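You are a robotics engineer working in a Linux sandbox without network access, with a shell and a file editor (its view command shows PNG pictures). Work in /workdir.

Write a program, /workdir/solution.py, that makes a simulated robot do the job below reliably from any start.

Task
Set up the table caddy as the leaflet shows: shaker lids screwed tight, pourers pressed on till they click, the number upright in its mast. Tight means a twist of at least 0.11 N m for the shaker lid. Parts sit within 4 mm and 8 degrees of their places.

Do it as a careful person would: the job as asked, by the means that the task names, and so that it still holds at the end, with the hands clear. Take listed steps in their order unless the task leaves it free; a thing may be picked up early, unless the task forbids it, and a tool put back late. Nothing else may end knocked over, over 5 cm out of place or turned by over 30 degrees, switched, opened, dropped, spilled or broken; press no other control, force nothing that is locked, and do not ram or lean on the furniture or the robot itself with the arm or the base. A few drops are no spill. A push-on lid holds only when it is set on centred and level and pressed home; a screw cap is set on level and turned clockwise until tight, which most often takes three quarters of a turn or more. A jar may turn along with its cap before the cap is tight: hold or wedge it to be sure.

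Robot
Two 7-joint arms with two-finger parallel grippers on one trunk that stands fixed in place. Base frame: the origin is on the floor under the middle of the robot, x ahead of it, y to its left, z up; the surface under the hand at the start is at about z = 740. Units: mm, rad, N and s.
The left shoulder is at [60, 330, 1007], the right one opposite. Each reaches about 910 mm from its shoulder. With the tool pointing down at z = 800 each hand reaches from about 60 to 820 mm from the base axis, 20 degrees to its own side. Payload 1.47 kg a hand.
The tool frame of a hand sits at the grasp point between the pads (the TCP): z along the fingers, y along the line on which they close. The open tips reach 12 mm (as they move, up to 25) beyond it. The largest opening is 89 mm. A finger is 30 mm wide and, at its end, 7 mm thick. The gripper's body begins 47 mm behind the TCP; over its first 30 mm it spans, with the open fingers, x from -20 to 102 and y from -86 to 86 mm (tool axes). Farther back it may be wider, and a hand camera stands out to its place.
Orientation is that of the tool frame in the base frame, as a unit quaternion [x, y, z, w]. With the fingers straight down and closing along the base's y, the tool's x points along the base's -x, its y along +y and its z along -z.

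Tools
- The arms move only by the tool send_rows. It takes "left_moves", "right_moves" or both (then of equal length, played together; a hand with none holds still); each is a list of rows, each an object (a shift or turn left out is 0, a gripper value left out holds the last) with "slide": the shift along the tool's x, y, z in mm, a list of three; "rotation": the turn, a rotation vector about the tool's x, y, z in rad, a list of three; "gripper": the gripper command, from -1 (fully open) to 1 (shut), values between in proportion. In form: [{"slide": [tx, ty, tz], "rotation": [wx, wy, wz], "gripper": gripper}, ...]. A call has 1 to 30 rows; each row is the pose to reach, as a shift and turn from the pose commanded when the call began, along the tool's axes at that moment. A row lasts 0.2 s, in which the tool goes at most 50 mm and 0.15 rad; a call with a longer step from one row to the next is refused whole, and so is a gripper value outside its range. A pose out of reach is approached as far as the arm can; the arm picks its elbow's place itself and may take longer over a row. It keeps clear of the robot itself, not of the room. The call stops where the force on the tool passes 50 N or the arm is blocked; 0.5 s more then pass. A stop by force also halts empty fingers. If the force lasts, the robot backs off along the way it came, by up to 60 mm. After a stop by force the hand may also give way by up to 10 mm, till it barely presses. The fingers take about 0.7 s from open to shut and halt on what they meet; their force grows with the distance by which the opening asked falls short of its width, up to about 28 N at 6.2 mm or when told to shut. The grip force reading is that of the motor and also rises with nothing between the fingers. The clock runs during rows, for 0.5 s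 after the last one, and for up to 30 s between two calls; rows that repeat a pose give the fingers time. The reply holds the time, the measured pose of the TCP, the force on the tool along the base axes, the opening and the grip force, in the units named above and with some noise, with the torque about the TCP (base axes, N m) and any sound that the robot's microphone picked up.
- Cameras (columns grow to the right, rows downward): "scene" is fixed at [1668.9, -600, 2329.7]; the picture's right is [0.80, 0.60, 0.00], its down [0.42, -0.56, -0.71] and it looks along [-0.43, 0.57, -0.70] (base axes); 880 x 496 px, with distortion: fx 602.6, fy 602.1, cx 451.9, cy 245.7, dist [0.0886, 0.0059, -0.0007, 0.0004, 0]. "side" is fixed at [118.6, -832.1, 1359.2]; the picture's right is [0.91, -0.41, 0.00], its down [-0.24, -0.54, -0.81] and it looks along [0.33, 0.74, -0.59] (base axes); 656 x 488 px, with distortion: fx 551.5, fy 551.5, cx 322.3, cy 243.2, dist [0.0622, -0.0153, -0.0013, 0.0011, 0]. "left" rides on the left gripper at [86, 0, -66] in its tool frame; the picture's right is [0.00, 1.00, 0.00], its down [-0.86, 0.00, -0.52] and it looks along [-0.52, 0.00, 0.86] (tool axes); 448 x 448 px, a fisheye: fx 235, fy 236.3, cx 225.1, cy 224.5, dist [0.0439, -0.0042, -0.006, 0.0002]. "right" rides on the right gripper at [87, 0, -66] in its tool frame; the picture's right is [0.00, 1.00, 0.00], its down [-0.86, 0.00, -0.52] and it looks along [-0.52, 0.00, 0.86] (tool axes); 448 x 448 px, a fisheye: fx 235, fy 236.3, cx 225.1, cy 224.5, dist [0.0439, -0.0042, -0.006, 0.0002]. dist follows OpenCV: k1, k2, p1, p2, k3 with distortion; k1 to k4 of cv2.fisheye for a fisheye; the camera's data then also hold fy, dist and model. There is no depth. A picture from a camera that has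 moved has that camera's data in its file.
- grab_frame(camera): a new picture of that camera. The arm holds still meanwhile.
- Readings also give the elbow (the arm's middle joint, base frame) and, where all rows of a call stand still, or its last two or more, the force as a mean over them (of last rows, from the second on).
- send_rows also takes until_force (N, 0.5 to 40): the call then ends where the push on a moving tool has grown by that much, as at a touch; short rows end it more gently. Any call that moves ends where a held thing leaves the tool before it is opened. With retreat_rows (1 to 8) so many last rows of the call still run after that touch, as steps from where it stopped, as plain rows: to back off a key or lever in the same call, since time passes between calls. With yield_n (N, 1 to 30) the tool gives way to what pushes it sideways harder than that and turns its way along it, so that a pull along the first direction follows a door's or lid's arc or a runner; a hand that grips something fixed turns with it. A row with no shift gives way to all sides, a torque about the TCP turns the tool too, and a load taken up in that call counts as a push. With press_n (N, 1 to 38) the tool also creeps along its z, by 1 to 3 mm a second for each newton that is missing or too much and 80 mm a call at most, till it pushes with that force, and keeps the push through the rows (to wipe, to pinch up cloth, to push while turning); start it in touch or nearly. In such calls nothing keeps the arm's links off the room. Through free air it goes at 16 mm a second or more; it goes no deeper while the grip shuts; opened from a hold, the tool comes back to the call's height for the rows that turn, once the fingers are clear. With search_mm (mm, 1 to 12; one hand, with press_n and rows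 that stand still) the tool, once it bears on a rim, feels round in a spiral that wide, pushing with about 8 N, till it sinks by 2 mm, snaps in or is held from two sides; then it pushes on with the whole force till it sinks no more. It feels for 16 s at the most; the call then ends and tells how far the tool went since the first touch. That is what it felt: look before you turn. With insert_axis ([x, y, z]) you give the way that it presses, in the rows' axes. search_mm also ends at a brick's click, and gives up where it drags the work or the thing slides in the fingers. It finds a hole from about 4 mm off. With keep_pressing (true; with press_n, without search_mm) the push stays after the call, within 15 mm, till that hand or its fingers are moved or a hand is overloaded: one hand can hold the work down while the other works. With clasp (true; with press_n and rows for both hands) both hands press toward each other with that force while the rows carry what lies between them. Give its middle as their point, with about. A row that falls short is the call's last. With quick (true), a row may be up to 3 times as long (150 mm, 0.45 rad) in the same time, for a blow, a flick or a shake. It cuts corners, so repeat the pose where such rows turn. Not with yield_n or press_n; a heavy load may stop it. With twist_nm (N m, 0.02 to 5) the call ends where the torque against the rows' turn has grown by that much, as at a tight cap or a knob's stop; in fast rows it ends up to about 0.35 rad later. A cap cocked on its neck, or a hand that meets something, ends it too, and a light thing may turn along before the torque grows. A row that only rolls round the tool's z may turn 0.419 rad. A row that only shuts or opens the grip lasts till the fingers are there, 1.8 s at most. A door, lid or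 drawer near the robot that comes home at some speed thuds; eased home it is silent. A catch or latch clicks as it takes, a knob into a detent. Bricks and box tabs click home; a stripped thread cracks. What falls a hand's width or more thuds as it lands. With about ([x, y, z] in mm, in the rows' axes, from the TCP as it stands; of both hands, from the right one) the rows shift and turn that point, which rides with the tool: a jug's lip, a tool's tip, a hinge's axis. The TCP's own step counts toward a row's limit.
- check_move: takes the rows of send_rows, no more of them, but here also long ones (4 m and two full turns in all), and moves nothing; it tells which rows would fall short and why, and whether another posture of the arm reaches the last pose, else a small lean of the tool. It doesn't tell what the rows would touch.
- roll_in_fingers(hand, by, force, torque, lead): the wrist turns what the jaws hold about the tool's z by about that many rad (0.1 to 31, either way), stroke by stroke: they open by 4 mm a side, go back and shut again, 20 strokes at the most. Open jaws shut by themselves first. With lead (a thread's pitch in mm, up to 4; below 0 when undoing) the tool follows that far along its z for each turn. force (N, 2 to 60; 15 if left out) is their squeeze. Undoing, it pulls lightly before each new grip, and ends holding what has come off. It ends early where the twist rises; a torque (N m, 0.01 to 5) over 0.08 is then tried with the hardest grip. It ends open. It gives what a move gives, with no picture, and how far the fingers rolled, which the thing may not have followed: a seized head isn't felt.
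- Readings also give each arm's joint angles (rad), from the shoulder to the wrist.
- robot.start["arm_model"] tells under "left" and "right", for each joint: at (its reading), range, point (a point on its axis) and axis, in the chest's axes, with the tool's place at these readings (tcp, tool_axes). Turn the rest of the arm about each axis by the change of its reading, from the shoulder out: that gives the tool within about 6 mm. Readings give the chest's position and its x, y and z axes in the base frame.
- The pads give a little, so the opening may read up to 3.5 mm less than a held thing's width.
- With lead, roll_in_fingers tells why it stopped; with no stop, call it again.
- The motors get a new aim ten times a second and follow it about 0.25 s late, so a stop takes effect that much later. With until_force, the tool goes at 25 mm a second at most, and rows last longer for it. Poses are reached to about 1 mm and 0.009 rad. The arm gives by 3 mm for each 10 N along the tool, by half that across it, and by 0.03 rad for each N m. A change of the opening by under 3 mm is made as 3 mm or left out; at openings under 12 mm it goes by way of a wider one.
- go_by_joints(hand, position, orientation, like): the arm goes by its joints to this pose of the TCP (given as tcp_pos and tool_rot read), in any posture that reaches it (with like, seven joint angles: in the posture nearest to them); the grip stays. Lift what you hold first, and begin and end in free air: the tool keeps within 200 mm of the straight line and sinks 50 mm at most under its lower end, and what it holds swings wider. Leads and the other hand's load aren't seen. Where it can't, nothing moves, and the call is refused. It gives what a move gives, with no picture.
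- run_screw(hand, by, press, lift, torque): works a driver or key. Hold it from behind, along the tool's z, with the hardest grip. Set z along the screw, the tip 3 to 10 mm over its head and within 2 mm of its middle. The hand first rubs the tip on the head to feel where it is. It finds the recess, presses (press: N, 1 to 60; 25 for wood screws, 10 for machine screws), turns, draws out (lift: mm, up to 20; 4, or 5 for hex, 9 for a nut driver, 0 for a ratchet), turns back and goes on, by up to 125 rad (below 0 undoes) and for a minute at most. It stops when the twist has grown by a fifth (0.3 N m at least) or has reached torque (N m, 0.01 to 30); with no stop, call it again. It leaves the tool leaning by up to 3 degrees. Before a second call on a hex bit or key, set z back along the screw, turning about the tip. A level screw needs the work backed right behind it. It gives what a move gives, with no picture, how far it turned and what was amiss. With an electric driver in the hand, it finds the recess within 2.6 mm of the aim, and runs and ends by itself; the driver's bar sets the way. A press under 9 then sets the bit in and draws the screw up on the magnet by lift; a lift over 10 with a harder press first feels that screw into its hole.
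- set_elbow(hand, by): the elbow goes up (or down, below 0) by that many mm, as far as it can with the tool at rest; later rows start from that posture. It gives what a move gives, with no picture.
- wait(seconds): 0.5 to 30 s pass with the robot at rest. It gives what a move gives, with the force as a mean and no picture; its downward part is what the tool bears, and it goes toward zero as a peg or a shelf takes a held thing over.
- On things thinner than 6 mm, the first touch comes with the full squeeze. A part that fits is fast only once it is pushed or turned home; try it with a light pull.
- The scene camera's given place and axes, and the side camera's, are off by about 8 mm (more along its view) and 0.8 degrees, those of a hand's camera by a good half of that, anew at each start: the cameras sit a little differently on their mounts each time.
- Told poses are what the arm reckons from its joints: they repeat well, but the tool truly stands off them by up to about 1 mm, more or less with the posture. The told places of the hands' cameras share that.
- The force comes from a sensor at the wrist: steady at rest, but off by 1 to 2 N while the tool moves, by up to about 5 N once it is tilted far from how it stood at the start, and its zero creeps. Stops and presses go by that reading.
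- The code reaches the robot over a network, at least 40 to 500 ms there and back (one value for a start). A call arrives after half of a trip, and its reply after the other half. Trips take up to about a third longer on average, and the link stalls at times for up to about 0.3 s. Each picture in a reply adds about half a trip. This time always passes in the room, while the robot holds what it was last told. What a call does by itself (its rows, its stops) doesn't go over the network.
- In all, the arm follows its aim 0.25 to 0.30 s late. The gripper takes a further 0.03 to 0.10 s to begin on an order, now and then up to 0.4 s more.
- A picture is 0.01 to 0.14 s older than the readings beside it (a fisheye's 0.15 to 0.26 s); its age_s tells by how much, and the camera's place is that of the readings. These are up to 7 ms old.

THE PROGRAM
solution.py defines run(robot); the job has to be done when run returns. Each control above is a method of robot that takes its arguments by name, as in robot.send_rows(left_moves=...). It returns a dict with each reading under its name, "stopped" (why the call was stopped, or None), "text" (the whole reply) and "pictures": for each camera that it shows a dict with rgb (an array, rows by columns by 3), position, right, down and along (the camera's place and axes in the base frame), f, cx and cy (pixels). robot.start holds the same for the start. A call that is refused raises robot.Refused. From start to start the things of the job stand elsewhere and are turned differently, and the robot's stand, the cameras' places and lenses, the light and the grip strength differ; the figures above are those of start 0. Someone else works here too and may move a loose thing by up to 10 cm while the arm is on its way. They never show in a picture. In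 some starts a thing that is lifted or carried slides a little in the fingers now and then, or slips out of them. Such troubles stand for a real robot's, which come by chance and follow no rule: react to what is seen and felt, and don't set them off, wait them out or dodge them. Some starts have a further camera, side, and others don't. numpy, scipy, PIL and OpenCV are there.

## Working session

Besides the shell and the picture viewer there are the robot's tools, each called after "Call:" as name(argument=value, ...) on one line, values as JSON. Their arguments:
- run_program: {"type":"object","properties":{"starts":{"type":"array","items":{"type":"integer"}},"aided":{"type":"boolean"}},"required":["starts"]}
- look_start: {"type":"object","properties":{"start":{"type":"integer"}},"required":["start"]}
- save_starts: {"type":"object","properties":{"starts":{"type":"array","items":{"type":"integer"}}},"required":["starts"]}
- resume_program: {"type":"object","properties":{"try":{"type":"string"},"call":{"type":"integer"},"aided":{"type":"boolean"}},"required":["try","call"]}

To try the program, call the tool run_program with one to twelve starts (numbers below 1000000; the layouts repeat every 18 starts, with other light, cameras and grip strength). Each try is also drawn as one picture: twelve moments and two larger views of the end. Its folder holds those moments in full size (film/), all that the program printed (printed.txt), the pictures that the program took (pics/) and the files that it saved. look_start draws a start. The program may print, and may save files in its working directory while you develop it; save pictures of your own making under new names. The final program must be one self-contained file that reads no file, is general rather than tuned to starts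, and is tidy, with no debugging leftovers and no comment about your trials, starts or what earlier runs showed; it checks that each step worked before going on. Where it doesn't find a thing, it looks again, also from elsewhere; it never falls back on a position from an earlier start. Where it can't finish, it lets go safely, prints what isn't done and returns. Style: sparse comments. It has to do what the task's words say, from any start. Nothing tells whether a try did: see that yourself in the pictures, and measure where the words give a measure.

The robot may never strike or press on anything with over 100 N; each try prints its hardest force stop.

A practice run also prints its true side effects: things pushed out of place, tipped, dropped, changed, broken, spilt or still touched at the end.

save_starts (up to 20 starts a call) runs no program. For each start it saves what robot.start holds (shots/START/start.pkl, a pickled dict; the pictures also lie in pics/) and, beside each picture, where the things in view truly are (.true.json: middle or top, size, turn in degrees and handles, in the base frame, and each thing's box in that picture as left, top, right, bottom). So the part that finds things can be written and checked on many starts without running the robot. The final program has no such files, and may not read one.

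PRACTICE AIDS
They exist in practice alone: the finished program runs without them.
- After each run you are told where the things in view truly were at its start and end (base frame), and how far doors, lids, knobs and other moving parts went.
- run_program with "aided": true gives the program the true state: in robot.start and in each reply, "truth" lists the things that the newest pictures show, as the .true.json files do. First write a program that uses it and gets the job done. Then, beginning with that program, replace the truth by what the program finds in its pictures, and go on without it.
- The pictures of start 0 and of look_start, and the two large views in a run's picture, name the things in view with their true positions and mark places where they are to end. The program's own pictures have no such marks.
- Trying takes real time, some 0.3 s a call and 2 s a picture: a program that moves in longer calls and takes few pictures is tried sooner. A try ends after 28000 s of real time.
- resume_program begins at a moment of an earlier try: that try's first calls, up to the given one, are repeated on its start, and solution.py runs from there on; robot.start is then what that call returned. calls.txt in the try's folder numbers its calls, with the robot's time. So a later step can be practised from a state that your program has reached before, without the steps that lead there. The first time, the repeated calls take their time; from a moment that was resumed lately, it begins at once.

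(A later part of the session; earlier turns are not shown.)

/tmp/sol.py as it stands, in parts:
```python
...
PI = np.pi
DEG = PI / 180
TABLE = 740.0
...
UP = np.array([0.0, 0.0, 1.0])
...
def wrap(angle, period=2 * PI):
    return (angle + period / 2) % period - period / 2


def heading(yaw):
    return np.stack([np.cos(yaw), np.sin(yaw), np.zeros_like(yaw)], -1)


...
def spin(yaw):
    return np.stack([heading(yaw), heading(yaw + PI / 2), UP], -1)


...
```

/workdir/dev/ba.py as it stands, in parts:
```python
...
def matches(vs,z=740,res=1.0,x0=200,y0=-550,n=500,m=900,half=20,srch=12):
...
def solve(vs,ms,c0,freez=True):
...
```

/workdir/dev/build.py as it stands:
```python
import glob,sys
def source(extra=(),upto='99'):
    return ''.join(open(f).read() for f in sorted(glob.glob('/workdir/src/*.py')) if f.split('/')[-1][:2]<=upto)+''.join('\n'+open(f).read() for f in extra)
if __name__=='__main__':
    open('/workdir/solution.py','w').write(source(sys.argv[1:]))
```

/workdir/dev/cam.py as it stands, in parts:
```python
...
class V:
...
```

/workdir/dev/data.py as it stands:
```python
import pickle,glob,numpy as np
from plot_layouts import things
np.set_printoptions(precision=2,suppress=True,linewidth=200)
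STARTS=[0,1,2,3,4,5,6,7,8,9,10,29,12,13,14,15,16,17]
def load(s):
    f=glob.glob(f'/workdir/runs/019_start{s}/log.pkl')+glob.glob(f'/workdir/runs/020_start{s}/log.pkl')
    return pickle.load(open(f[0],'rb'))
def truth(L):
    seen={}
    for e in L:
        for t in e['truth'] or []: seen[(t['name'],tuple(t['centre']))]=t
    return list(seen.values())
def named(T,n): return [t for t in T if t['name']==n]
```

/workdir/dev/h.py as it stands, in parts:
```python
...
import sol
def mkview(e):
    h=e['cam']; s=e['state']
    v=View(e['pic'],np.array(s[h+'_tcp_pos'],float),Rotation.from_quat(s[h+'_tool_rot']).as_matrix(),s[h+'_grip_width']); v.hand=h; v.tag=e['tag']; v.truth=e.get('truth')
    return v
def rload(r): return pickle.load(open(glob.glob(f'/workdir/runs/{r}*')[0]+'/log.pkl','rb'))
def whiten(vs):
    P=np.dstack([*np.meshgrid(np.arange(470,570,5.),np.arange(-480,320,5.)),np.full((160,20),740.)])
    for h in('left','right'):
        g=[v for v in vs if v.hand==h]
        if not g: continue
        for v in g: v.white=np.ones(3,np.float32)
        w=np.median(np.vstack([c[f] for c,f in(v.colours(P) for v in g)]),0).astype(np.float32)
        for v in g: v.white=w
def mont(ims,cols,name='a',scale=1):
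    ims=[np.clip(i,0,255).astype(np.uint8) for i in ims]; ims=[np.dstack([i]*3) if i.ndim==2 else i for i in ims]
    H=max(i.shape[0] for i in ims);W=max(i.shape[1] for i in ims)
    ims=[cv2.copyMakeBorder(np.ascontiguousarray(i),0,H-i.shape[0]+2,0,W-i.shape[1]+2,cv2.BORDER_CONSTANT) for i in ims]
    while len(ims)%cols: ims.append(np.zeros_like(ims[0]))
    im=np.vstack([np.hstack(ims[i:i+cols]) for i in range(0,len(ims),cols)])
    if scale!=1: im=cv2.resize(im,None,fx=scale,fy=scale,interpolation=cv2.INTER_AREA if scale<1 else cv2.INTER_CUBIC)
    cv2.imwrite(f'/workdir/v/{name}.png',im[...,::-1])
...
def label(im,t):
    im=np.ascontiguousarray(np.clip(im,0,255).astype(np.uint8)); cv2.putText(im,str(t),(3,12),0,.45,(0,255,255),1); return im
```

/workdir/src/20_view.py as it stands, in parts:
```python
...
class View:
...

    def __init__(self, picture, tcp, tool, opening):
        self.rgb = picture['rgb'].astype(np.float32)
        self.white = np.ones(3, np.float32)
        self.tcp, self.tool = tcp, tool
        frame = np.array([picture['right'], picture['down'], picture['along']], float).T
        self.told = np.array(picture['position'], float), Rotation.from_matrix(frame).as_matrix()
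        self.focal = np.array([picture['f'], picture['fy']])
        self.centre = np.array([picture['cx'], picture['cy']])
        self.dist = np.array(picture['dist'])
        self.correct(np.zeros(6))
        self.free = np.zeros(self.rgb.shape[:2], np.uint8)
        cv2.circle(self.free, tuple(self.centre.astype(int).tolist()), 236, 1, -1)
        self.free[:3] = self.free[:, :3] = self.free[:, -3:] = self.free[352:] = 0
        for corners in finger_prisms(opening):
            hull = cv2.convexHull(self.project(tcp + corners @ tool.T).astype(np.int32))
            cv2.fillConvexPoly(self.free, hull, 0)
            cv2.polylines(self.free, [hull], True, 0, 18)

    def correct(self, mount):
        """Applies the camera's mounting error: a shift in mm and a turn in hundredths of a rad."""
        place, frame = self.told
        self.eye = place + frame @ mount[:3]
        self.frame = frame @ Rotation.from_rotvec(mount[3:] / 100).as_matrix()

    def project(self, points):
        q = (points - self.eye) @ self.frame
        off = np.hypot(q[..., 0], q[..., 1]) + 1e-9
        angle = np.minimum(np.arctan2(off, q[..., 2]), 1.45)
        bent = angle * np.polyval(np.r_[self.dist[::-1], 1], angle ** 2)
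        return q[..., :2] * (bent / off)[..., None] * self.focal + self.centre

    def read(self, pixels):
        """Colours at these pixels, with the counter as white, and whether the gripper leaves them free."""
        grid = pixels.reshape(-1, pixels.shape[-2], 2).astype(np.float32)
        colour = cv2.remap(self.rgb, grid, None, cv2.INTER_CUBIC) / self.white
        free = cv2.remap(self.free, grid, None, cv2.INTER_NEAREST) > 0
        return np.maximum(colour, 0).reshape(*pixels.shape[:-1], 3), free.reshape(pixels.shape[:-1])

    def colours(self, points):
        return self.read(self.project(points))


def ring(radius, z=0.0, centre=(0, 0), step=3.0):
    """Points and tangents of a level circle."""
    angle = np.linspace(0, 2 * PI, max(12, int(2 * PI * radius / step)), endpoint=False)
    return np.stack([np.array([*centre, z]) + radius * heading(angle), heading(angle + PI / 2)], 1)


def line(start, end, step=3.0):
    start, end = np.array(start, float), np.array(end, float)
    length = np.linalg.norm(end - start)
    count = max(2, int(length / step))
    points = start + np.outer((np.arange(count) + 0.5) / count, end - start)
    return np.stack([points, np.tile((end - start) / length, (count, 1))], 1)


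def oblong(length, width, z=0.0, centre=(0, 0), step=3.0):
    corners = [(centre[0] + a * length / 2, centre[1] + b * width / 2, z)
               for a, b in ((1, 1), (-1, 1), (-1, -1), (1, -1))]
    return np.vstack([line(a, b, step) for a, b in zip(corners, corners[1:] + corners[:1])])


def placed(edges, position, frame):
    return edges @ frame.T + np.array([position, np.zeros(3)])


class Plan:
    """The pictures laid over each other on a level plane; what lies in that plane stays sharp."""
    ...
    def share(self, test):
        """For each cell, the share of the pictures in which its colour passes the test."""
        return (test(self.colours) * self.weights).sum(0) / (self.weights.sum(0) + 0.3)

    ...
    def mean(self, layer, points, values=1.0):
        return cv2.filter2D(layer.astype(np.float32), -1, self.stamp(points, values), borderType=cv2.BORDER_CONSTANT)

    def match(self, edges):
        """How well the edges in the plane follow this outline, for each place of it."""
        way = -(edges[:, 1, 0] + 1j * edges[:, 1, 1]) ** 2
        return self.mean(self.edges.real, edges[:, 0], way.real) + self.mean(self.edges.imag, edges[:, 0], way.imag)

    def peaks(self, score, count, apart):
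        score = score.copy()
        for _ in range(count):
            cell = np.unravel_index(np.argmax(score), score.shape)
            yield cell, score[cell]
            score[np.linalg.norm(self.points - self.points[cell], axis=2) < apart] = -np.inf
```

View /workdir/v/a.png

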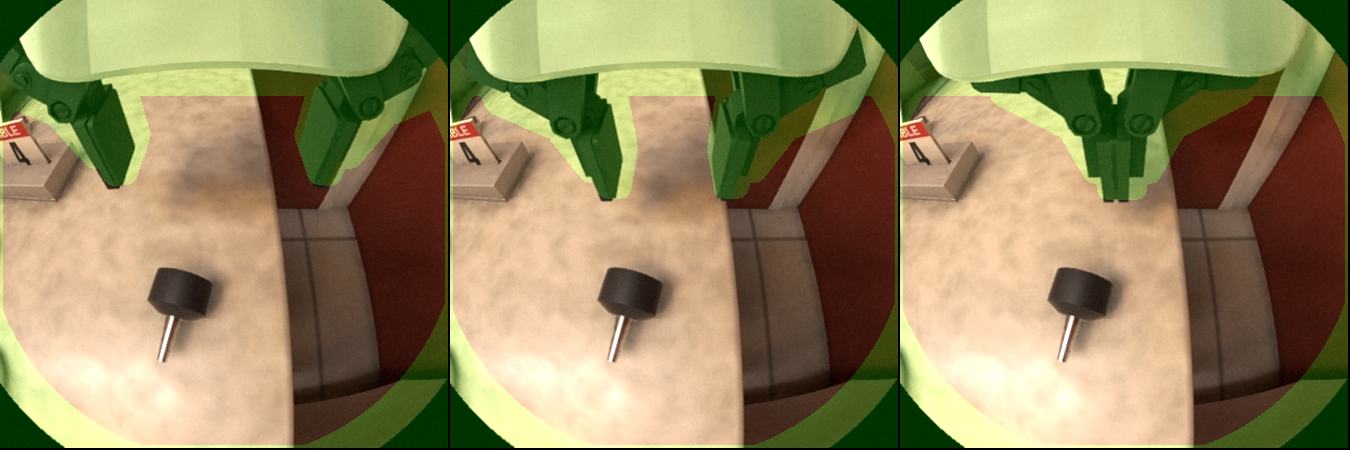

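View /workdir/v/b.png

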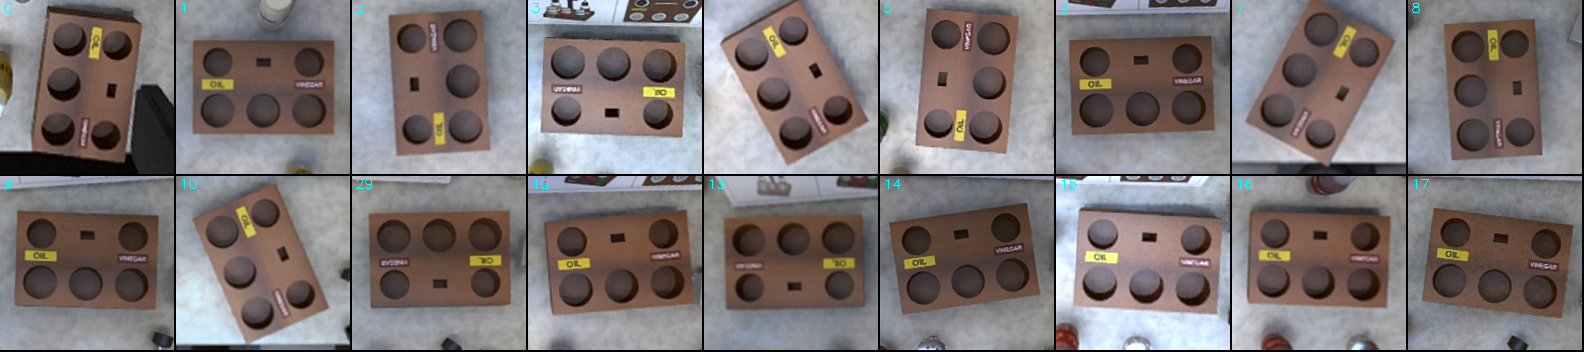

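```bash
cd /workdir && python3 - <<'E'
import re
s=open('src/20_view.py').read()
s=s.replace("def __init__(self, picture, tcp, tool, opening):","def __init__(self, picture, tcp, tool, opening, mount):").replace("self.correct(np.zeros(6))","self.correct(mount)")
open('src/20_view.py','w').write(s)
s=open('dev/h.py').read()
s=s.replace("def mkview(e):","def mkview(e,mount=None):").replace("s[h+'_grip_width']);","s[h+'_grip_width'],np.zeros(6) if mount is None else mount[h]);")
open('dev/h.py','w').write(s)
E
cat > src/25_fit.py <<'E'


# ---------------------------------------------------------------- fitting outlines to pictures

class Trace:
    """The contrast across each point of an outline, within so many pixels of where it is expected."""

    STEP = 0.5

    def __init__(self, view, edges, seen, reach):
        self.at = view.project(edges[:, 0])
        along = view.project(edges[:, 0] + edges[:, 1]) - self.at
        self.spacing = np.linalg.norm(along, axis=1)
        along /= self.spacing[:, None] + 1e-9
        self.normal = along[:, ::-1] * [1, -1]
        self.offsets = np.arange(-reach, reach + 0.1, self.STEP)
        across = self.at[:, None] + self.offsets[:, None] * self.normal[:, None]
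        colour, free = view.read(np.array([across + side * along[:, None] for side in (-1.5, 0, 1.5)]))
        colour = colour.mean(0)
        slope = ndimage.gaussian_filter1d(colour, 1.5, axis=1, order=1, mode='nearest') / self.STEP
        level = ndimage.gaussian_filter1d(colour.mean(2), 5, axis=1, mode='nearest') + 0.15
        self.size = np.linalg.norm(slope, axis=2)
        self.free = free[1] & seen[:, None]
        self.strength = self.free * self.size / (self.size + 0.07 * level)
        self.seen = self.free[:, len(self.offsets) // 2]

    def support(self, shifts):
        """Sum of the contrast met when the points are shifted by so many pixels (points by trials)."""
        ridge = self.strength - 0.6 * ndimage.uniform_filter1d(self.strength, 13, axis=1, mode='nearest')
        cells = np.clip(np.rint((shifts - self.offsets[0]) / self.STEP).astype(int), 0, len(self.offsets) - 1)
        return np.take_along_axis(np.where(self.free, ridge, 0.1), cells, 1).sum(0)

    def nearest(self, within):
        """Offset and weight of the best edge near each point."""
        left, here, right = self.size[:, :-2], self.size[:, 1:-1], self.size[:, 2:]
        nearness = np.clip(1 - (self.offsets[1:-1] / within) ** 2, 0, 1)
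        merit = (here > left) * (here >= right) * self.strength[:, 1:-1] * nearness
        rows, best = np.arange(len(merit)), merit.argmax(1)
        left, here, right = left[rows, best], here[rows, best], right[rows, best]
        fraction = np.clip(0.5 * (left - right) / np.minimum(left - 2 * here + right, -1e-9), -1, 1)
        return self.offsets[best + 1] + fraction * self.STEP, merit[rows, best] ** 2


@dataclass
class Fit:
    values: np.ndarray
    score: float
    seen: float


def fit(views, outline, start, span, hidden=None):
    """Moves outline(values, view) -> (edges, facing) onto the edges of the pictures, within start +- span."""
    values, span = np.array(start, float), np.array(span, float)

    def trace(reach=None):
        traces, slopes = [], []
        for view in views:
            edges, seen = outline(values, view)
            if hidden:
                seen = seen & ~hidden(edges[:, 0], view)
            moved = np.stack([view.project(outline(values + nudge, view)[0][:, 0]) - view.project(edges[:, 0])
                              for nudge in np.diag(span / 100)], 2) * 100
            wide = reach or min(np.ceil(np.percentile(np.linalg.norm(moved, axis=1).sum(1), 90)) + 4, 70)
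            traces.append(Trace(view, edges, seen, wide))
            slopes.append(np.einsum('nik,ni->nk', moved, traces[-1].normal))
        return traces, slopes

    traces, slopes = trace()
    counts = np.clip(np.percentile(np.abs(np.vstack(slopes)), 80, axis=0) / 0.8, 1, 8000 ** (1 / len(span)) / 2)
    trials = np.stack(np.meshgrid(*[np.linspace(-1, 1, 2 * int(n) + 1) for n in counts]), -1).reshape(-1, len(span))
    values += span * trials[np.argmax(sum(t.support(s @ trials.T) for t, s in zip(traces, slopes)))]
    for within in (3.0, 2.0, 1.5, 1.5):
        traces, slopes = trace(6)
        offsets, weights = np.hstack([t.nearest(within) for t in traces])
        slope = np.vstack(slopes)
        values += span * np.linalg.solve(slope.T * weights @ slope + 2 * np.eye(len(span)), slope.T * weights @ offsets)
    seen = np.hstack([t.seen for t in traces])
    return Fit(values, float(np.sqrt(weights).sum() / max(seen.sum(), 10)), seen.sum() / len(seen) * len(views))
E
cat > src/30_models.py <<'E'


# ---------------------------------------------------------------- the things of the job

CADDY_TOP = TABLE + 32
WELLS = {'cheese': (-68, -35), 'chili': (0, -35), 'herbs': (68, -35), 'oil': (-68, 37), 'vinegar': (68, 37)}
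SHAKERS, CRUETS = ('cheese', 'chili', 'herbs'), ('oil', 'vinegar')
SOCKET = (0, 37)
CADDY_RIM = np.vstack([oblong(210, 140, step=5), oblong(21, 13, centre=SOCKET)]
                      + [ring(25 if jar in SHAKERS else 22, centre=well, step=4) for jar, well in WELLS.items()])
CADDY_FOOT = oblong(210, 140, z=TABLE - CADDY_TOP, step=10)


def facing(edges, eye):
    return np.einsum('ni,ni->n', np.cross(edges[:, 1], UP), eye - edges[:, 0]) > 0


def caddy_outline(values, view):
    edges = placed(np.vstack([CADDY_RIM, CADDY_FOOT]), [*values[:2], CADDY_TOP], spin(values[2]))
    return edges, facing(edges, view.eye) | (np.arange(len(edges)) < len(CADDY_RIM))


def redness(colour):
    return np.log((colour[..., 0] + 0.05) / (colour[..., 1] + 0.05))


def yellowness(colour):
    return np.log((colour[..., 1] + 0.05) / (colour[..., 2] + 0.05))


def find_caddy(views, hidden=None):
    plan = Plan(views, CADDY_TOP, (200, -400), (950, 400), 3.0)
    wood = plan.share(lambda c: (redness(c) > 0.12) & (redness(c) < 0.6) & (yellowness(c) > 0))
    yellow = plan.share(lambda c: yellowness(c) > 0.4)
    inside = np.vstack([oblong(210 - 2 * k, 140 - 2 * k)[:, 0] for k in (5, 15, 30)])
    outside, tag = oblong(245, 175)[:, 0], line((-88, 4, 0), (-48, 4, 0))[:, 0]
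    yaws = np.arange(0, 360, 3) * DEG
    scores = np.array([plan.match(placed(CADDY_RIM, np.zeros(3), turn)) + 0.15 * plan.mean(yellow, tag @ turn.T)
                       + 0.4 * (plan.mean(wood, inside @ turn.T) - plan.mean(wood, outside @ turn.T))
                       for turn in map(spin, yaws)])
    (cell, score), = plan.peaks(scores.max(0), 1, 0)
    return np.r_[plan.points[cell][:2], yaws[scores.argmax(0)[cell]]], score


def calibrate(views, caddy):
    """Mounting error of one camera from its pictures of the caddy; returns it with the caddy's place and each misfit."""
    mount = np.zeros(6)
    for view in views:
        view.correct(mount)
    places = [fit([view], caddy_outline, caddy, (18, 18, 3 * DEG)).values for view in views]
    for within in (3.0, 2.0, 1.5):
        marks = []
        for view, place in zip(views, places):
            trace = Trace(view, *caddy_outline(place, view), 6)
            offsets, weights = trace.nearest(within)
            marks.append((trace.at + offsets[:, None] * trace.normal, trace.normal, np.sqrt(weights)))

        def misfits(values):
            for view, (pixels, normals, weights) in zip(views, marks):
                view.correct(values[3:])
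                yield weights * ((view.project(caddy_outline(values[:3], view)[0][:, 0]) - pixels) * normals).sum(1)

        solved = least_squares(lambda v: np.hstack([*misfits(v), v[3:] / [8, 8, 8, 1.4, 1.4, 1.4]]),
                               np.r_[caddy, mount], loss='soft_l1', f_scale=0.2, x_scale=[1, 1, 0.01] + [1] * 6)
        caddy, mount = solved.x[:3], solved.x[3:]
        left_over = [np.sqrt((m ** 2).sum() / max((w ** 2).sum(), 1)) for m, (_, _, w) in zip(misfits(solved.x), marks)]
        places = [caddy] * len(views)
    return mount, caddy, left_over
E
cd dev && cat > t_cal.py <<'E'
from h import *
out={}
for s in STARTS:
    L=load(s); vs=[mkview(e) for e in L]; whiten(vs); c=named(truth(L),'table caddy')[0]; tc=np.r_[c['centre'][:2],np.radians(c['yaw'])]
    d=lambda p:np.r_[p[:2]-tc[:2],np.degrees(wrap(p[2]-tc[2]))].round(1)
    t=time.time(); p,sc=find_caddy(vs[2:3]); t1=time.time()-t
    print(s,'first',d(p),round(sc,2),'%.1fs'%t1,end=' ')
    out[s]={}
    for h in('left','right'):
        g=[v for v in vs[2:] if v.hand==h]
        m,q,lo=calibrate(g,p); out[s][h]=m; out[s]['caddy'+h]=q
        print('|',h[0],m.round(1),d(q),'%.2f'%max(lo),end=' ')
    print('%.1fs'%(time.time()-t))
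pickle.dump(out,open('mounts.pkl','wb'))
E
python3 t_cal.py
```

```text
0 first [ 1. -1.  1.] 0.71 2.0s | l [-0.8  0.3 -1.3  0.2 -0.1 -0.3] [-0.6  0.2 -0.2] 0.28 | r [-2.1  7.4 -3.1  0.6  0.2  0.4] [-0.1 -0.3 -0.4] 0.27 2.7s
1 first [0. 0. 1.] 0.98 1.9s | l [ 1.6 -0.7  2.2  0.7 -0.7  0.2] [ 1.7 -0.   0.6] 0.39 | r [-0.9  5.5  4.5  0.4 -0.2 -0.5] [ 0.6 -0.1  0.5] 0.51 2.8s
2 first [7. 0. 0.] 0.94 1.9s | l [-5.   1.7  3.5 -0.8  0.7  0.6] [0.2 0.6 0.3] 0.33 | r [ 4.7 -2.9 -4.9  0.  -0.1  1.1] [2.6 0.4 0.1] 0.45 2.7s
3 first [-1.  2. -1.] 0.85 1.8s | l [ 2.3 -1.3  4.9  0.   0.2 -0.6] [-0.4  0.3  0.4] 0.36 | r [2.8 0.1 0.8 1.  0.2 0.5] [-1.1 -0.3  0.2] 0.44 2.5s
4 first [ 6. -6.  0.] 0.91 1.8s | l [-1.5  5.4  1.5 -0.  -0.7 -0.9] [ 0.5 -1.2 -0.3] 0.30 | r [ 6.6  2.9 -1.4 -0.5  0.5  0.5] [-0.1 -0.3 -0.5] 0.37 2.7s
5 first [ 7.  1. -1.] 0.92 1.7s | l [-1.6  6.5 -2.4 -0.6  0.3 -0.2] [0.3 0.4 0.2] 0.33 | r [ 9.3  5.2  1.9  0.5 -0.1 -0. ] [-0.3  0.9  0.2] 0.31 2.5s
6 first [3. 0. 1.] 0.97 1.7s | l [-0.7 -1.7  6.7 -0.   0.6 -0.1] [0.6 1.  0.1] 0.36 | r [ 1.1 -1.2 -5.2  0.3  0.5 -0.2] [0.1 0.6 0.1] 0.30 2.6s
7 first [ 8. -2.  1.] 0.9 1.7s | l [-2.8  3.1  8.3 -0.6  0.3 -0.6] [ 0.7 -0.3 -0. ] 0.34 | r [ 6.8  0.2 -0.6  0.4  0.5  0.2] [-0.9  0.7  0. ] 0.37 2.4s
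8 first [-3.  1. -1.] 0.97 1.7s | l [ 2.   1.5 -8.5  0.2  0.3 -0.5] [-0.7  0.6 -0.2] 0.33 | r [-1.1  4.1  5.4  0.4 -0.4 -0.6] [-0.5  0.5 -0.3] 0.31 2.6s
9 first [ 5. -1. -2.] 0.97 1.8s | l [-2.2  1.2  5.   0.1  0.9 -0.5] [ 0.9  1.3 -0.3] 0.37 | r [ 2.4 -1.1  3.9 -0.2  0.5 -0.2] [ 0.2  1.2 -0.3] 0.38 2.6s
10 first [-1.  4.  1.] 0.93 2.0s | l [-2.1  4.1 -6.7  1.   0.8  0.1] [0.1 0.2 0.5] 0.38 | r [ 0.2 -3.4 -4.6 -0.5  0.8 -0.3] [1.7 0.3 0.3] 0.47 2.7s
29 first [ 4. -1. -1.] 1.0 1.8s | l [ 0.5  3.1  0.8 -0.5 -0.6 -0.1] [ 0.3  0.5 -0.1] 0.40 | r [ 5.   2.8  1.9 -0.7  0.6  0. ] [-0.4  0.2 -0.1] 0.39 2.7s
12 first [ 0. -7.  0.] 0.97 1.8s | l [-3.3  0.8  3.1 -0.  -0.2 -0.9] [-0.5 -1.1 -0.6] 0.56 | r [ 3.6  1.5 -5.7 -0.6 -0.1 -0.4] [ 1.   0.1 -0.6] 0.24 2.6s
13 first [ 2. -4.  1.] 0.99 1.8s | l [-2.9  4.5 -2.9  0.6  0.7 -0.8] [-0.1 -1.3  0.1] 0.29 | r [ 3.1  3.5 -7.5  0.8  0.6  0.4] [-0.9 -0.6  0.1] 0.54 2.6s
14 first [8. 3. 0.] 1.01 1.8s | l [ 3.7  5.9  0.8 -0.4  0.5 -0.2] [-0.3 -1.5 -0.4] 0.39 | r [ 3.5 -2.2 -3.6 -0.2 -0.9  1.3] [ 1.8 -0.8 -0.6] 0.34 2.6s
15 first [ 0. -6.  1.] 0.78 1.7s | l [-4.6 -0.6 11.5 -0.1 -0.2  0.3] [ 0.3 -0.2  0.4] 0.33 | r [-0.3  5.  -6.7 -1.  -0.  -0.6] [ 0.1 -0.1  0.2] 0.27 2.4s
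16 first [ 5.  0. -1.] 0.97 1.7s | l [-2.3  4.9 -2.8 -0.2 -0.1 -0.7] [0.5 0.9 0.4] 0.54 | r [-1.3 -1.2 -2.  -0.7  0.3  0.3] [-0.4  0.2  0.2] 0.25 2.5s
17 first [-1. -3.  1.] 0.97 1.8s | l [-4.  -0.6  3.3  0.4  0.2 -0.7] [0.2 0.6 0.3] 0.30 | r [ 5.4  2.  -2.8 -0.1 -0.1  0.8] [ 1.2  1.3 -0. ] 0.31 2.7s
```

```bash
cd /workdir/dev && cat > t_ba.py <<'E'
from h import *
import ba,cam
M=pickle.load(open('mounts.pkl','rb')); out={}
for s in STARTS:
    L=load(s); c=named(truth(L),'table caddy')[0]; tc=np.r_[c['centre'][:2],np.radians(c['yaw'])]
    d=lambda p:np.r_[p[:2]-tc[:2],np.degrees(wrap(p[2]-tc[2]))].round(1)
    print(s,end=' '); out[s]={}
    for h in('left','right'):
        es=[e for e in L[2:] if e['cam']==h]
        vs=[cam.V(e['pic'],M[s][h]) for e in es]; cc=np.r_[M[s][h],0]
        for it in range(2):
            ms=ba.matches(vs,srch=5,n=600,x0=250,y0=-600,m=1100); cc,e,a,b=ba.solve(vs,ms,cc,False)
        out[s][h]=cc[:6]
        g=[mkview(e,out[s]) for e in es]; whiten(g); f=fit(g,caddy_outline,M[s]['caddy'+h],(4,4,DEG))
        print('|',h[0],len(ms),(cc[:6]-M[s][h]).round(1),'%.2f'%np.median(np.linalg.norm(e,axis=1)),d(f.values),end=' ')
    print()
pickle.dump(out,open('mounts_ba.pkl','wb'))
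E
time python3 t_ba.py
```

```text
0 | l 926 [-0.4 -0.4  0.8 -0.   0.1  0. ] 0.39 [-0.4  0.5 -0.2] | r 348 [-0.7  0.6  1.   0.1  0.2 -0.2] 0.35 [-0.3 -0.8 -0.3] 
1 | l 871 [-0.3  0.1  0.4  0.   0.   0.1] 0.64 [1.6 0.1 0.6] | r 373 [ 0.1  0.3 -1.4  0.1 -0.  -0.1] 0.64 [0.7 0.7 0.6] 
2 | l 863 [ 0.5  0.6  0.7  0.2 -0.1 -0. ] 0.61 [0.1 0.7 0.3] | r 212 [-0.2  1.2  2.   0.2 -0.  -0.1] 0.83 [ 1.9 -0.7  0.2] 
3 | l 704 [ 0.  -0.   0.1 -0.   0.   0.1] 0.34 [-0.5  0.2  0.3] | r 494 [ 0.2 -0.   2.7 -0.  -0.  -0.1] 0.47 [-1.5 -1.5  0.3] 
4 | l 602 [-0.1 -1.  -0.1 -0.3 -0.   0.1] 0.51 [ 0.3 -1.3 -0.4] | r 471 [-0.1 -0.5  1.4 -0.1  0.1 -0.2] 0.68 [-0.4 -1.  -0.4] 
5 | l 805 [ 0.2 -0.8  0.3 -0.2 -0.1  0.1] 0.33 [0.2 0.4 0.2] | r 401 [ 0.3  0.3 -0.1  0.1  0.  -0. ] 0.43 [-0.2  0.9  0.2] 
6 | l 679 [-0.   0.1  0.3  0.1  0.   0. ] 0.33 [0.5 1.  0.1] | r 455 [ 0.1  0.2 -0.2 -0.   0.  -0. ] 0.41 [0.1 0.7 0.1] 
7 | l 867 [ 0.8 -0.7  0.4 -0.1 -0.2  0.2] 0.44 [ 0.4 -0.3 -0.1] | r 516 [ 1.2 -0.4  0.8 -0.1 -0.2  0. ] 0.30 [-0.6  0.1 -0. ] 
8 | l 716 [-0.5  0.3  1.4  0.1  0.1  0.1] 0.38 [-1.   1.  -0.3] | r 488 [ 0.9 -0.3  0.4 -0.1 -0.1 -0. ] 0.48 [-0.4  0.2 -0.3] 
9 | l 869 [-0.6  0.6  1.   0.2  0.1  0. ] 0.38 [ 0.7  1.7 -0.3] | r 418 [-0.   0.5  0.2  0.1  0.1  0. ] 0.44 [ 0.2  0.9 -0.3] 
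10 | l 822 [ 0.5 -2.4  0.1 -0.5 -0.2  0.3] 0.66 [-0.3  0.2  0.4] | r 404 [ 0.2  5.9  3.   1.4 -0.1 -0.4] 1.40 [ 0.8 -1.   0.6] 
29 | l 708 [-0.6 -1.2 -0.1 -0.3  0.1  0.4] 0.63 [-0.2  0.1 -0.2] | r 369 [ 1.1 -0.   0.6  0.  -0.2 -0. ] 0.43 [-0.2 -0.1 -0.2] 
12 | l 1006 [-1.  -1.2  1.3 -0.3  0.3 -0.2] 0.51 [-0.1 -0.2 -0.5] | r 250 [ 0.5  1.3  0.1  0.4 -0.1 -0.2] 0.55 [ 0.9  0.1 -0.5] 
13 | l 544 [ 0.9 -0.9  0.8 -0.2 -0.2 -0.1] 0.44 [-0.3 -1.3  0.1] | r 559 [ 1.8 -0.2  1.6 -0.  -0.3 -0. ] 0.38 [-0.6 -1.8  0.1] 
14 | l 689 [-1.2  1.9  1.4  0.5  0.3  0. ] 0.48 [-0.4 -0.9 -0.3] | r 387 [-0.   2.6  1.8  0.6  0.  -0.2] 0.67 [ 0.8 -1.5 -0.4] 
15 | l 398 [ 0.3 -0.6  0.1 -0.1 -0.1  0. ] 0.38 [ 0.2 -0.2  0.3] | r 539 [-0.2 -0.2  0.1 -0.1  0.1 -0. ] 0.43 [ 0.  -0.1  0.3] 
16 | l 1101 [-0.1 -1.5  0.9 -0.3  0.   0. ] 0.55 [0.4 1.5 0.4] | r 359 [ 0.8  0.9  1.1  0.3 -0.2 -0.1] 0.45 [-0.5 -0.1  0.2] 
17 | l 466 [ 0.2  0.6  1.   0.2 -0.1 -0. ] 0.55 [0.1 1.  0.3] | r 433 [-0.2  1.4 -0.4  0.2  0.  -0.2] 0.60 [0.6 1.6 0.1] 
real	1m11.911s
user	1m11.890s
sys	0m6.161s
```

```bash
cd /workdir/dev && cat >> h.py <<'E'
def survey(s):
    M=pickle.load(open('/workdir/dev/mounts.pkl','rb'))[s]; L=load(s); vs=[mkview(e,M) for e in L[2:]]; whiten(vs); return vs,truth(L)
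def crop(v,P,size=50,zoom=4,draw=()):
    c=v.project(np.array(P,float)); A=np.array([[zoom,0,size*zoom/2-zoom*c[0]],[0,zoom,size*zoom/2-zoom*c[1]]])
    im=np.clip(cv2.warpAffine(v.rgb/v.white*165,A,(size*zoom,size*zoom),flags=cv2.INTER_CUBIC),0,255).astype(np.uint8)
    for pts,col in draw:
        for u in v.project(pts)@A[:,:2].T+A[:,2]: cv2.circle(im,(int(u[0]*8),int(u[1]*8)),8,col,-1,cv2.LINE_AA,3)
    return im[::-1,::-1]
E
python3 - <<'E'
from h import *
ims=[]
for s in (3,8,17):
    vs,T=survey(s)
    for n,hand in (('cheese shaker','left'),('oil cruet','left'),('shaker lid','right')):
        t=named(T,n)[0]; g=[v for v in vs if v.hand==hand][:5]
        ims+=[crop(v,t['centre'],80 if 'lid' not in n else 54,2 if 'lid' not in n else 3) for v in g]
mont(ims,10)
E
```

```text
(no output)
```

View /workdir/v/a.png

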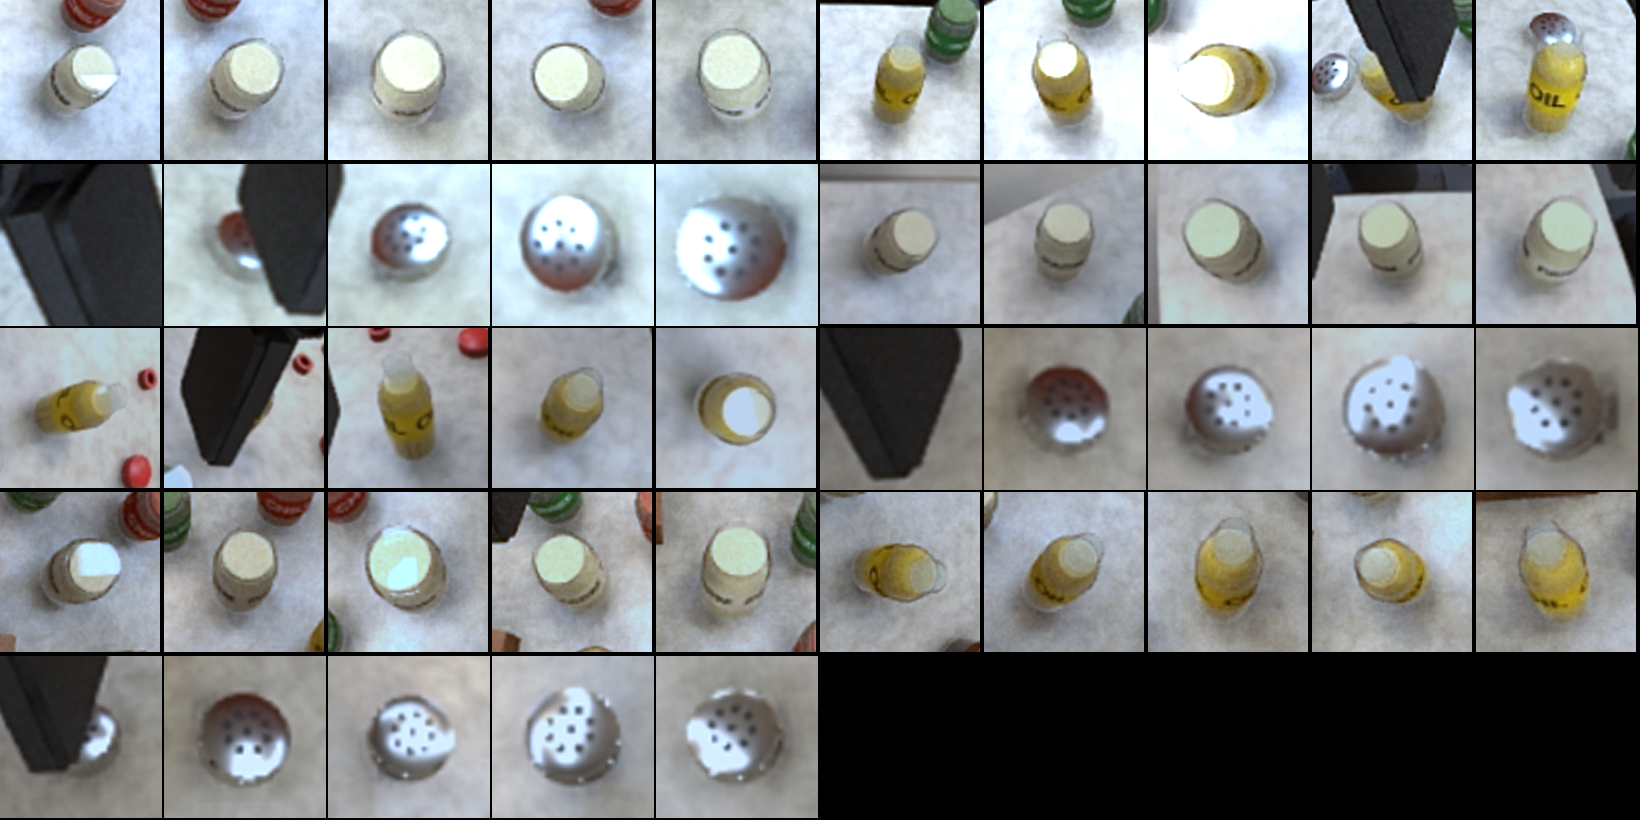

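```bash
cd /workdir/dev && cat > t_rz.py <<'E'
from h import *
rs=np.arange(6,30,.5); zs=np.arange(0,112,1.)
acc={}
ang=np.linspace(0,2*PI,48,endpoint=False); H=heading(ang)
for s in STARTS:
    vs,T=survey(s)
    for t in T:
        n=t['name']
        if not('shaker' in n or 'cruet' in n): continue
        c=np.array(t['centre'][:2]+[740.])
        for v in vs:
            if np.linalg.norm((v.eye-c)[:2])>260: continue
            P=c+rs[None,:,None,None]*H+zs[:,None,None,None]*UP
            g=cv2.GaussianBlur(np.log(v.rgb/v.white+.15),(0,0),.6); gy,gx=np.gradient(g,axis=(0,1))
            uv=v.project(P); tn=v.project(P+heading(ang+PI/2))-uv; tn/=np.linalg.norm(tn,axis=-1,keepdims=True)
            m=uv.reshape(-1,48,2).astype(np.float32); X=cv2.remap(gx,m,None,1).reshape(*uv.shape[:-1],3); Y=cv2.remap(gy,m,None,1).reshape(X.shape)
            if cv2.remap(v.free,m,None,0).mean()<.97: continue
            a=((X*tn[...,1:]-Y*tn[...,:1])**2).sum(-1); e=(X**2+Y**2).sum(-1); sc=(2*a-e)/(e+.05**2)
            near=H@(v.eye-c)>0
            A=acc.setdefault(n,[0,0]); A[0]=A[0]+np.array([sc[...,near].mean(-1),sc[...,~near].mean(-1)]); A[1]+=1
ims=[]
for n,(A,k) in sorted(acc.items()):
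    A=A/k; B=A.mean(0); i,j=np.unravel_index(B.argmax(),B.shape); print(n,k,'best z',zs[i],'r',rs[j],B.max().round(2))
    for a in A: ims.append(label(cv2.resize(np.dstack([a[::-1]*400]*3),None,fx=2.5,fy=5,interpolation=cv2.INTER_NEAREST),n[:8]))
mont(ims,12)
E
python3 t_rz.py
```

```text
cheese shaker 90 best z 67.0 r 18.5 0.82
chili shaker 74 best z 54.0 r 24.5 0.72
herb shaker 84 best z 54.0 r 25.0 0.68
oil cruet 80 best z 70.0 r 21.5 0.61
shaker lid 179 best z 16.0 r 23.0 0.63
vinegar cruet 81 best z 69.0 r 21.5 0.65
```

View /workdir/v/a.png

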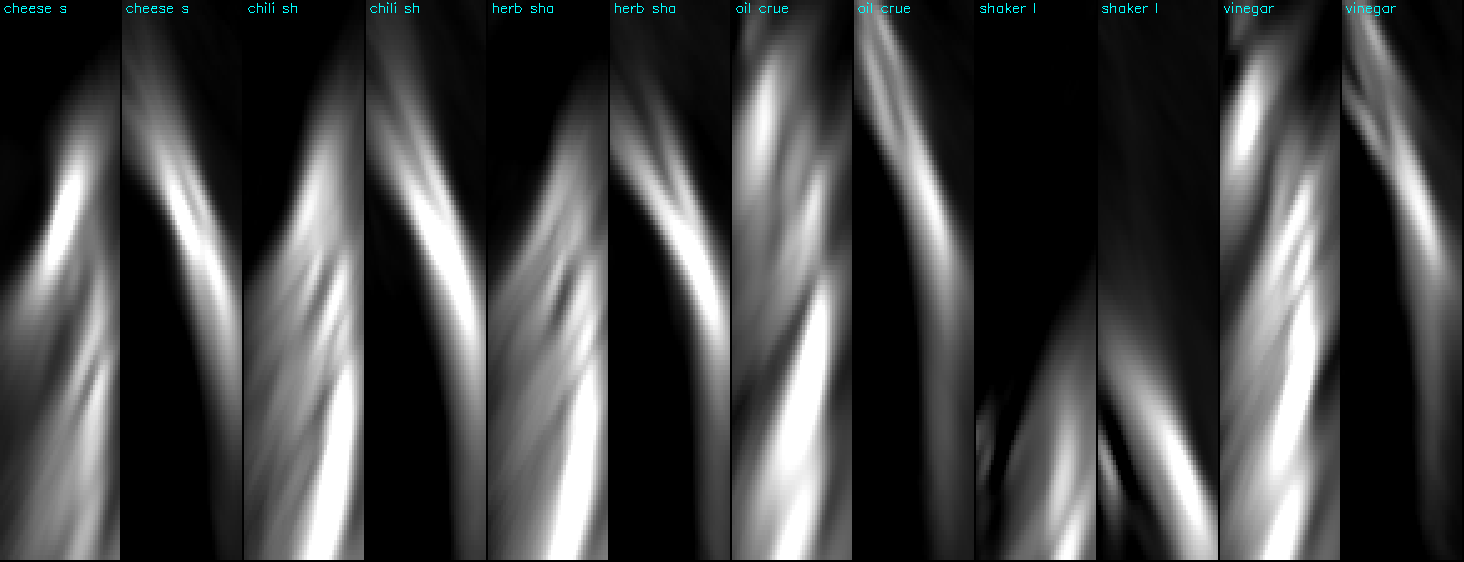

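```bash
cd /workdir/dev && python3 - <<'E'
from h import *
M=pickle.load(open('mounts.pkl','rb'))[0]; sv,_=survey(0); W={v.hand:v.white for v in sv}
ims=[]
for r,idx in (('005',(3,4,6,11,13)),('010',(1,2)),('012',(0,10)),('014',(3,8)),('016',(6,))):
    L=rload(r)
    for i in idx:
        v=mkview(L[i],M); v.white=W[v.hand]; im=(v.rgb/v.white*170)[::-1,::-1][50:330,84:364]
        ims.append(label(cv2.resize(im,None,fx=1.45,fy=1.45,interpolation=cv2.INTER_CUBIC),f'{r}/{i} {v.tag} z{v.tcp[2]:.0f}'))
mont(ims,4)
E
```

```text
(no output)
```

View /workdir/v/a.png

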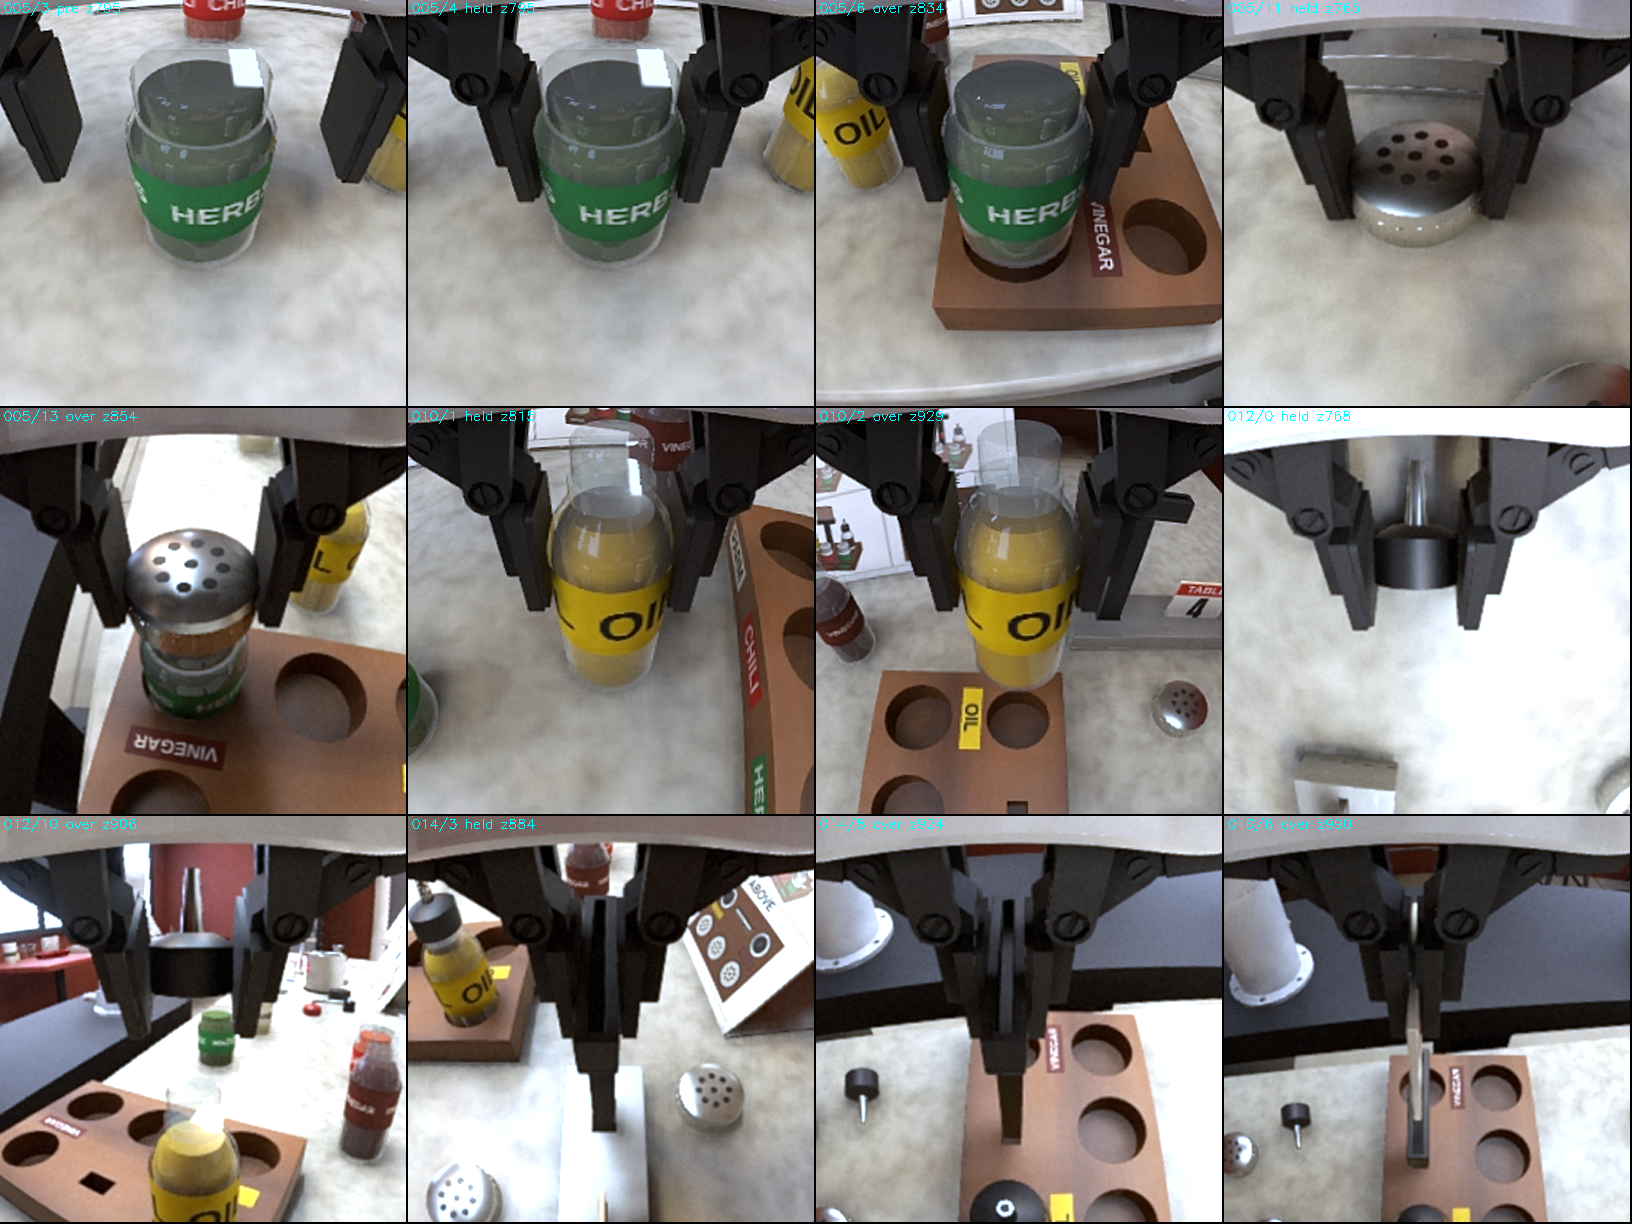

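```bash
cd /workdir && cat >> src/30_models.py <<'E'


def turned(rings, walls, position, frame, eye):
    """Outline of a round thing: rings (radius, height, seen from behind too) and the flanks of walls (radius, from, to)."""
    local = (eye - position) @ frame
    toward, away = np.arctan2(local[1], local[0]), np.hypot(*local[:2])
    edges, seen = [], []
    for radius, z, whole in rings:
        edges.append(ring(radius, z, step=2.0))
        seen.append(facing(edges[-1], local) | whole)
    for radius, low, high in walls:
        for side in (-1, 1):
            foot = radius * heading(toward + side * np.arccos(min(radius / away, 1)))
            edges.append(line(foot + low * UP, foot + high * UP, 2.0))
            seen.append(np.full(len(edges[-1]), away > 2 * radius))
    return placed(np.vstack(edges), position, frame), np.hstack(seen)
E
cd dev && cat >> h.py <<'E'
def gn(views,outline,p,scale,wi=(4,3,2,2,1.5,1.5,1.5,1.5),damp=.3):
    p=np.array(p,float); scale=np.array(scale,float)
    for w in wi:
        J=[];O=[];Wt=[]
        for v in views:
            e,seen=outline(p,v); t=Trace(v,e,seen,7); o,wt=t.nearest(w)
            J.append(np.stack([((v.project(outline(p+d,v)[0][:,0])-t.at)*t.normal).sum(1)*100 for d in np.diag(scale/100)],1)); O.append(o); Wt.append(wt)
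        J=np.vstack(J);O=np.hstack(O);Wt=np.hstack(Wt); p+=scale*np.linalg.solve(J.T*Wt@J+damp*np.eye(len(p)),J.T*Wt@O)
    return p,np.sqrt((Wt*O**2).sum()/Wt.sum())
def views0(r,idx):
    M=pickle.load(open('/workdir/dev/mounts_ba.pkl','rb'))[0]; L=rload(r); vs=[mkview(L[i],M) for i in idx]
    for v in vs: v.white=np.float32([174,148,119.5] if v.hand=='left' else [151,124,100])
    return vs
def shown(v,o,P,size=130,zoom=3):
    e,seen=o; return crop(v,P,size,zoom,[(e[seen,0],(255,0,255))])
E
python3 - <<'E'
from h import *
vs=views0('004',range(27,38))+views0('005',[2,3]); T=truth(load(0))
def rg(r,z,r0,whole,pos,eye):
    e=ring(r0,0,step=2.0); e[:,0]*=r/r0; e[:,0,2]=z; e=placed(e,pos,np.eye(3)); return e,facing(e,eye)|whole
ims=[]
for n in('herb shaker','cheese shaker','chili shaker','oil cruet','vinegar cruet'):
    t=named(T,n)[0]; c=np.array(t['centre'],float)
    g=[v for v in vs if np.linalg.norm(v.eye-c)<270 and v.colours(c[None,None])[1].all()]
    R0=[(18.3,66,True),(24.3,46,False),(24.3,18,False),(24,0,False)] if 'shaker' in n else [(12.5,82,True),(21.3,65,False),(21.3,30,False),(21,0,False)]
    def ol(p,v):
        pos=np.r_[p[:2],740]; parts=[rg(p[2],p[3],R0[0][0],True,pos,v.eye),rg(p[4],p[5],24,False,pos,v.eye),rg(p[4],p[6],24,False,pos,v.eye),turned([],[(p[4],R0[2][1],R0[1][1])],pos,np.eye(3),v.eye)]
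        return np.vstack([a for a,b in parts]),np.hstack([b for a,b in parts])
    p,r=gn(g,ol,[*c[:2],R0[0][0],R0[0][1],R0[1][0],R0[1][1],R0[2][1]],[1]*7); print(n,len(g),p[:2]-c[:2],p[2:],round(r,2))
    g.sort(key=lambda v:np.linalg.norm(v.eye-c))
    ims+=[shown(v,ol(p,v),c,130 if np.linalg.norm(v.eye-c)>140 else 195,3 if np.linalg.norm(v.eye-c)>140 else 2) for v in g[:2]]
mont(ims,4)
E
```

```text
herb shaker 10 [0.15 0.13] [18.33 66.25 24.19 40.32 22.01] 0.32
cheese shaker 8 [-0.06  0.31] [18.49 66.74 23.8  41.07 14.76] 0.38
chili shaker 4 [-0.18  0.21] [18.16 66.56 24.09 45.89 18.87] 0.42
oil cruet 4 [0.54 0.22] [12.29 82.84 21.13 67.53 33.6 ] 0.33
vinegar cruet 4 [0.2  0.11] [12.48 83.06 21.09 66.43 31.4 ] 0.45
```

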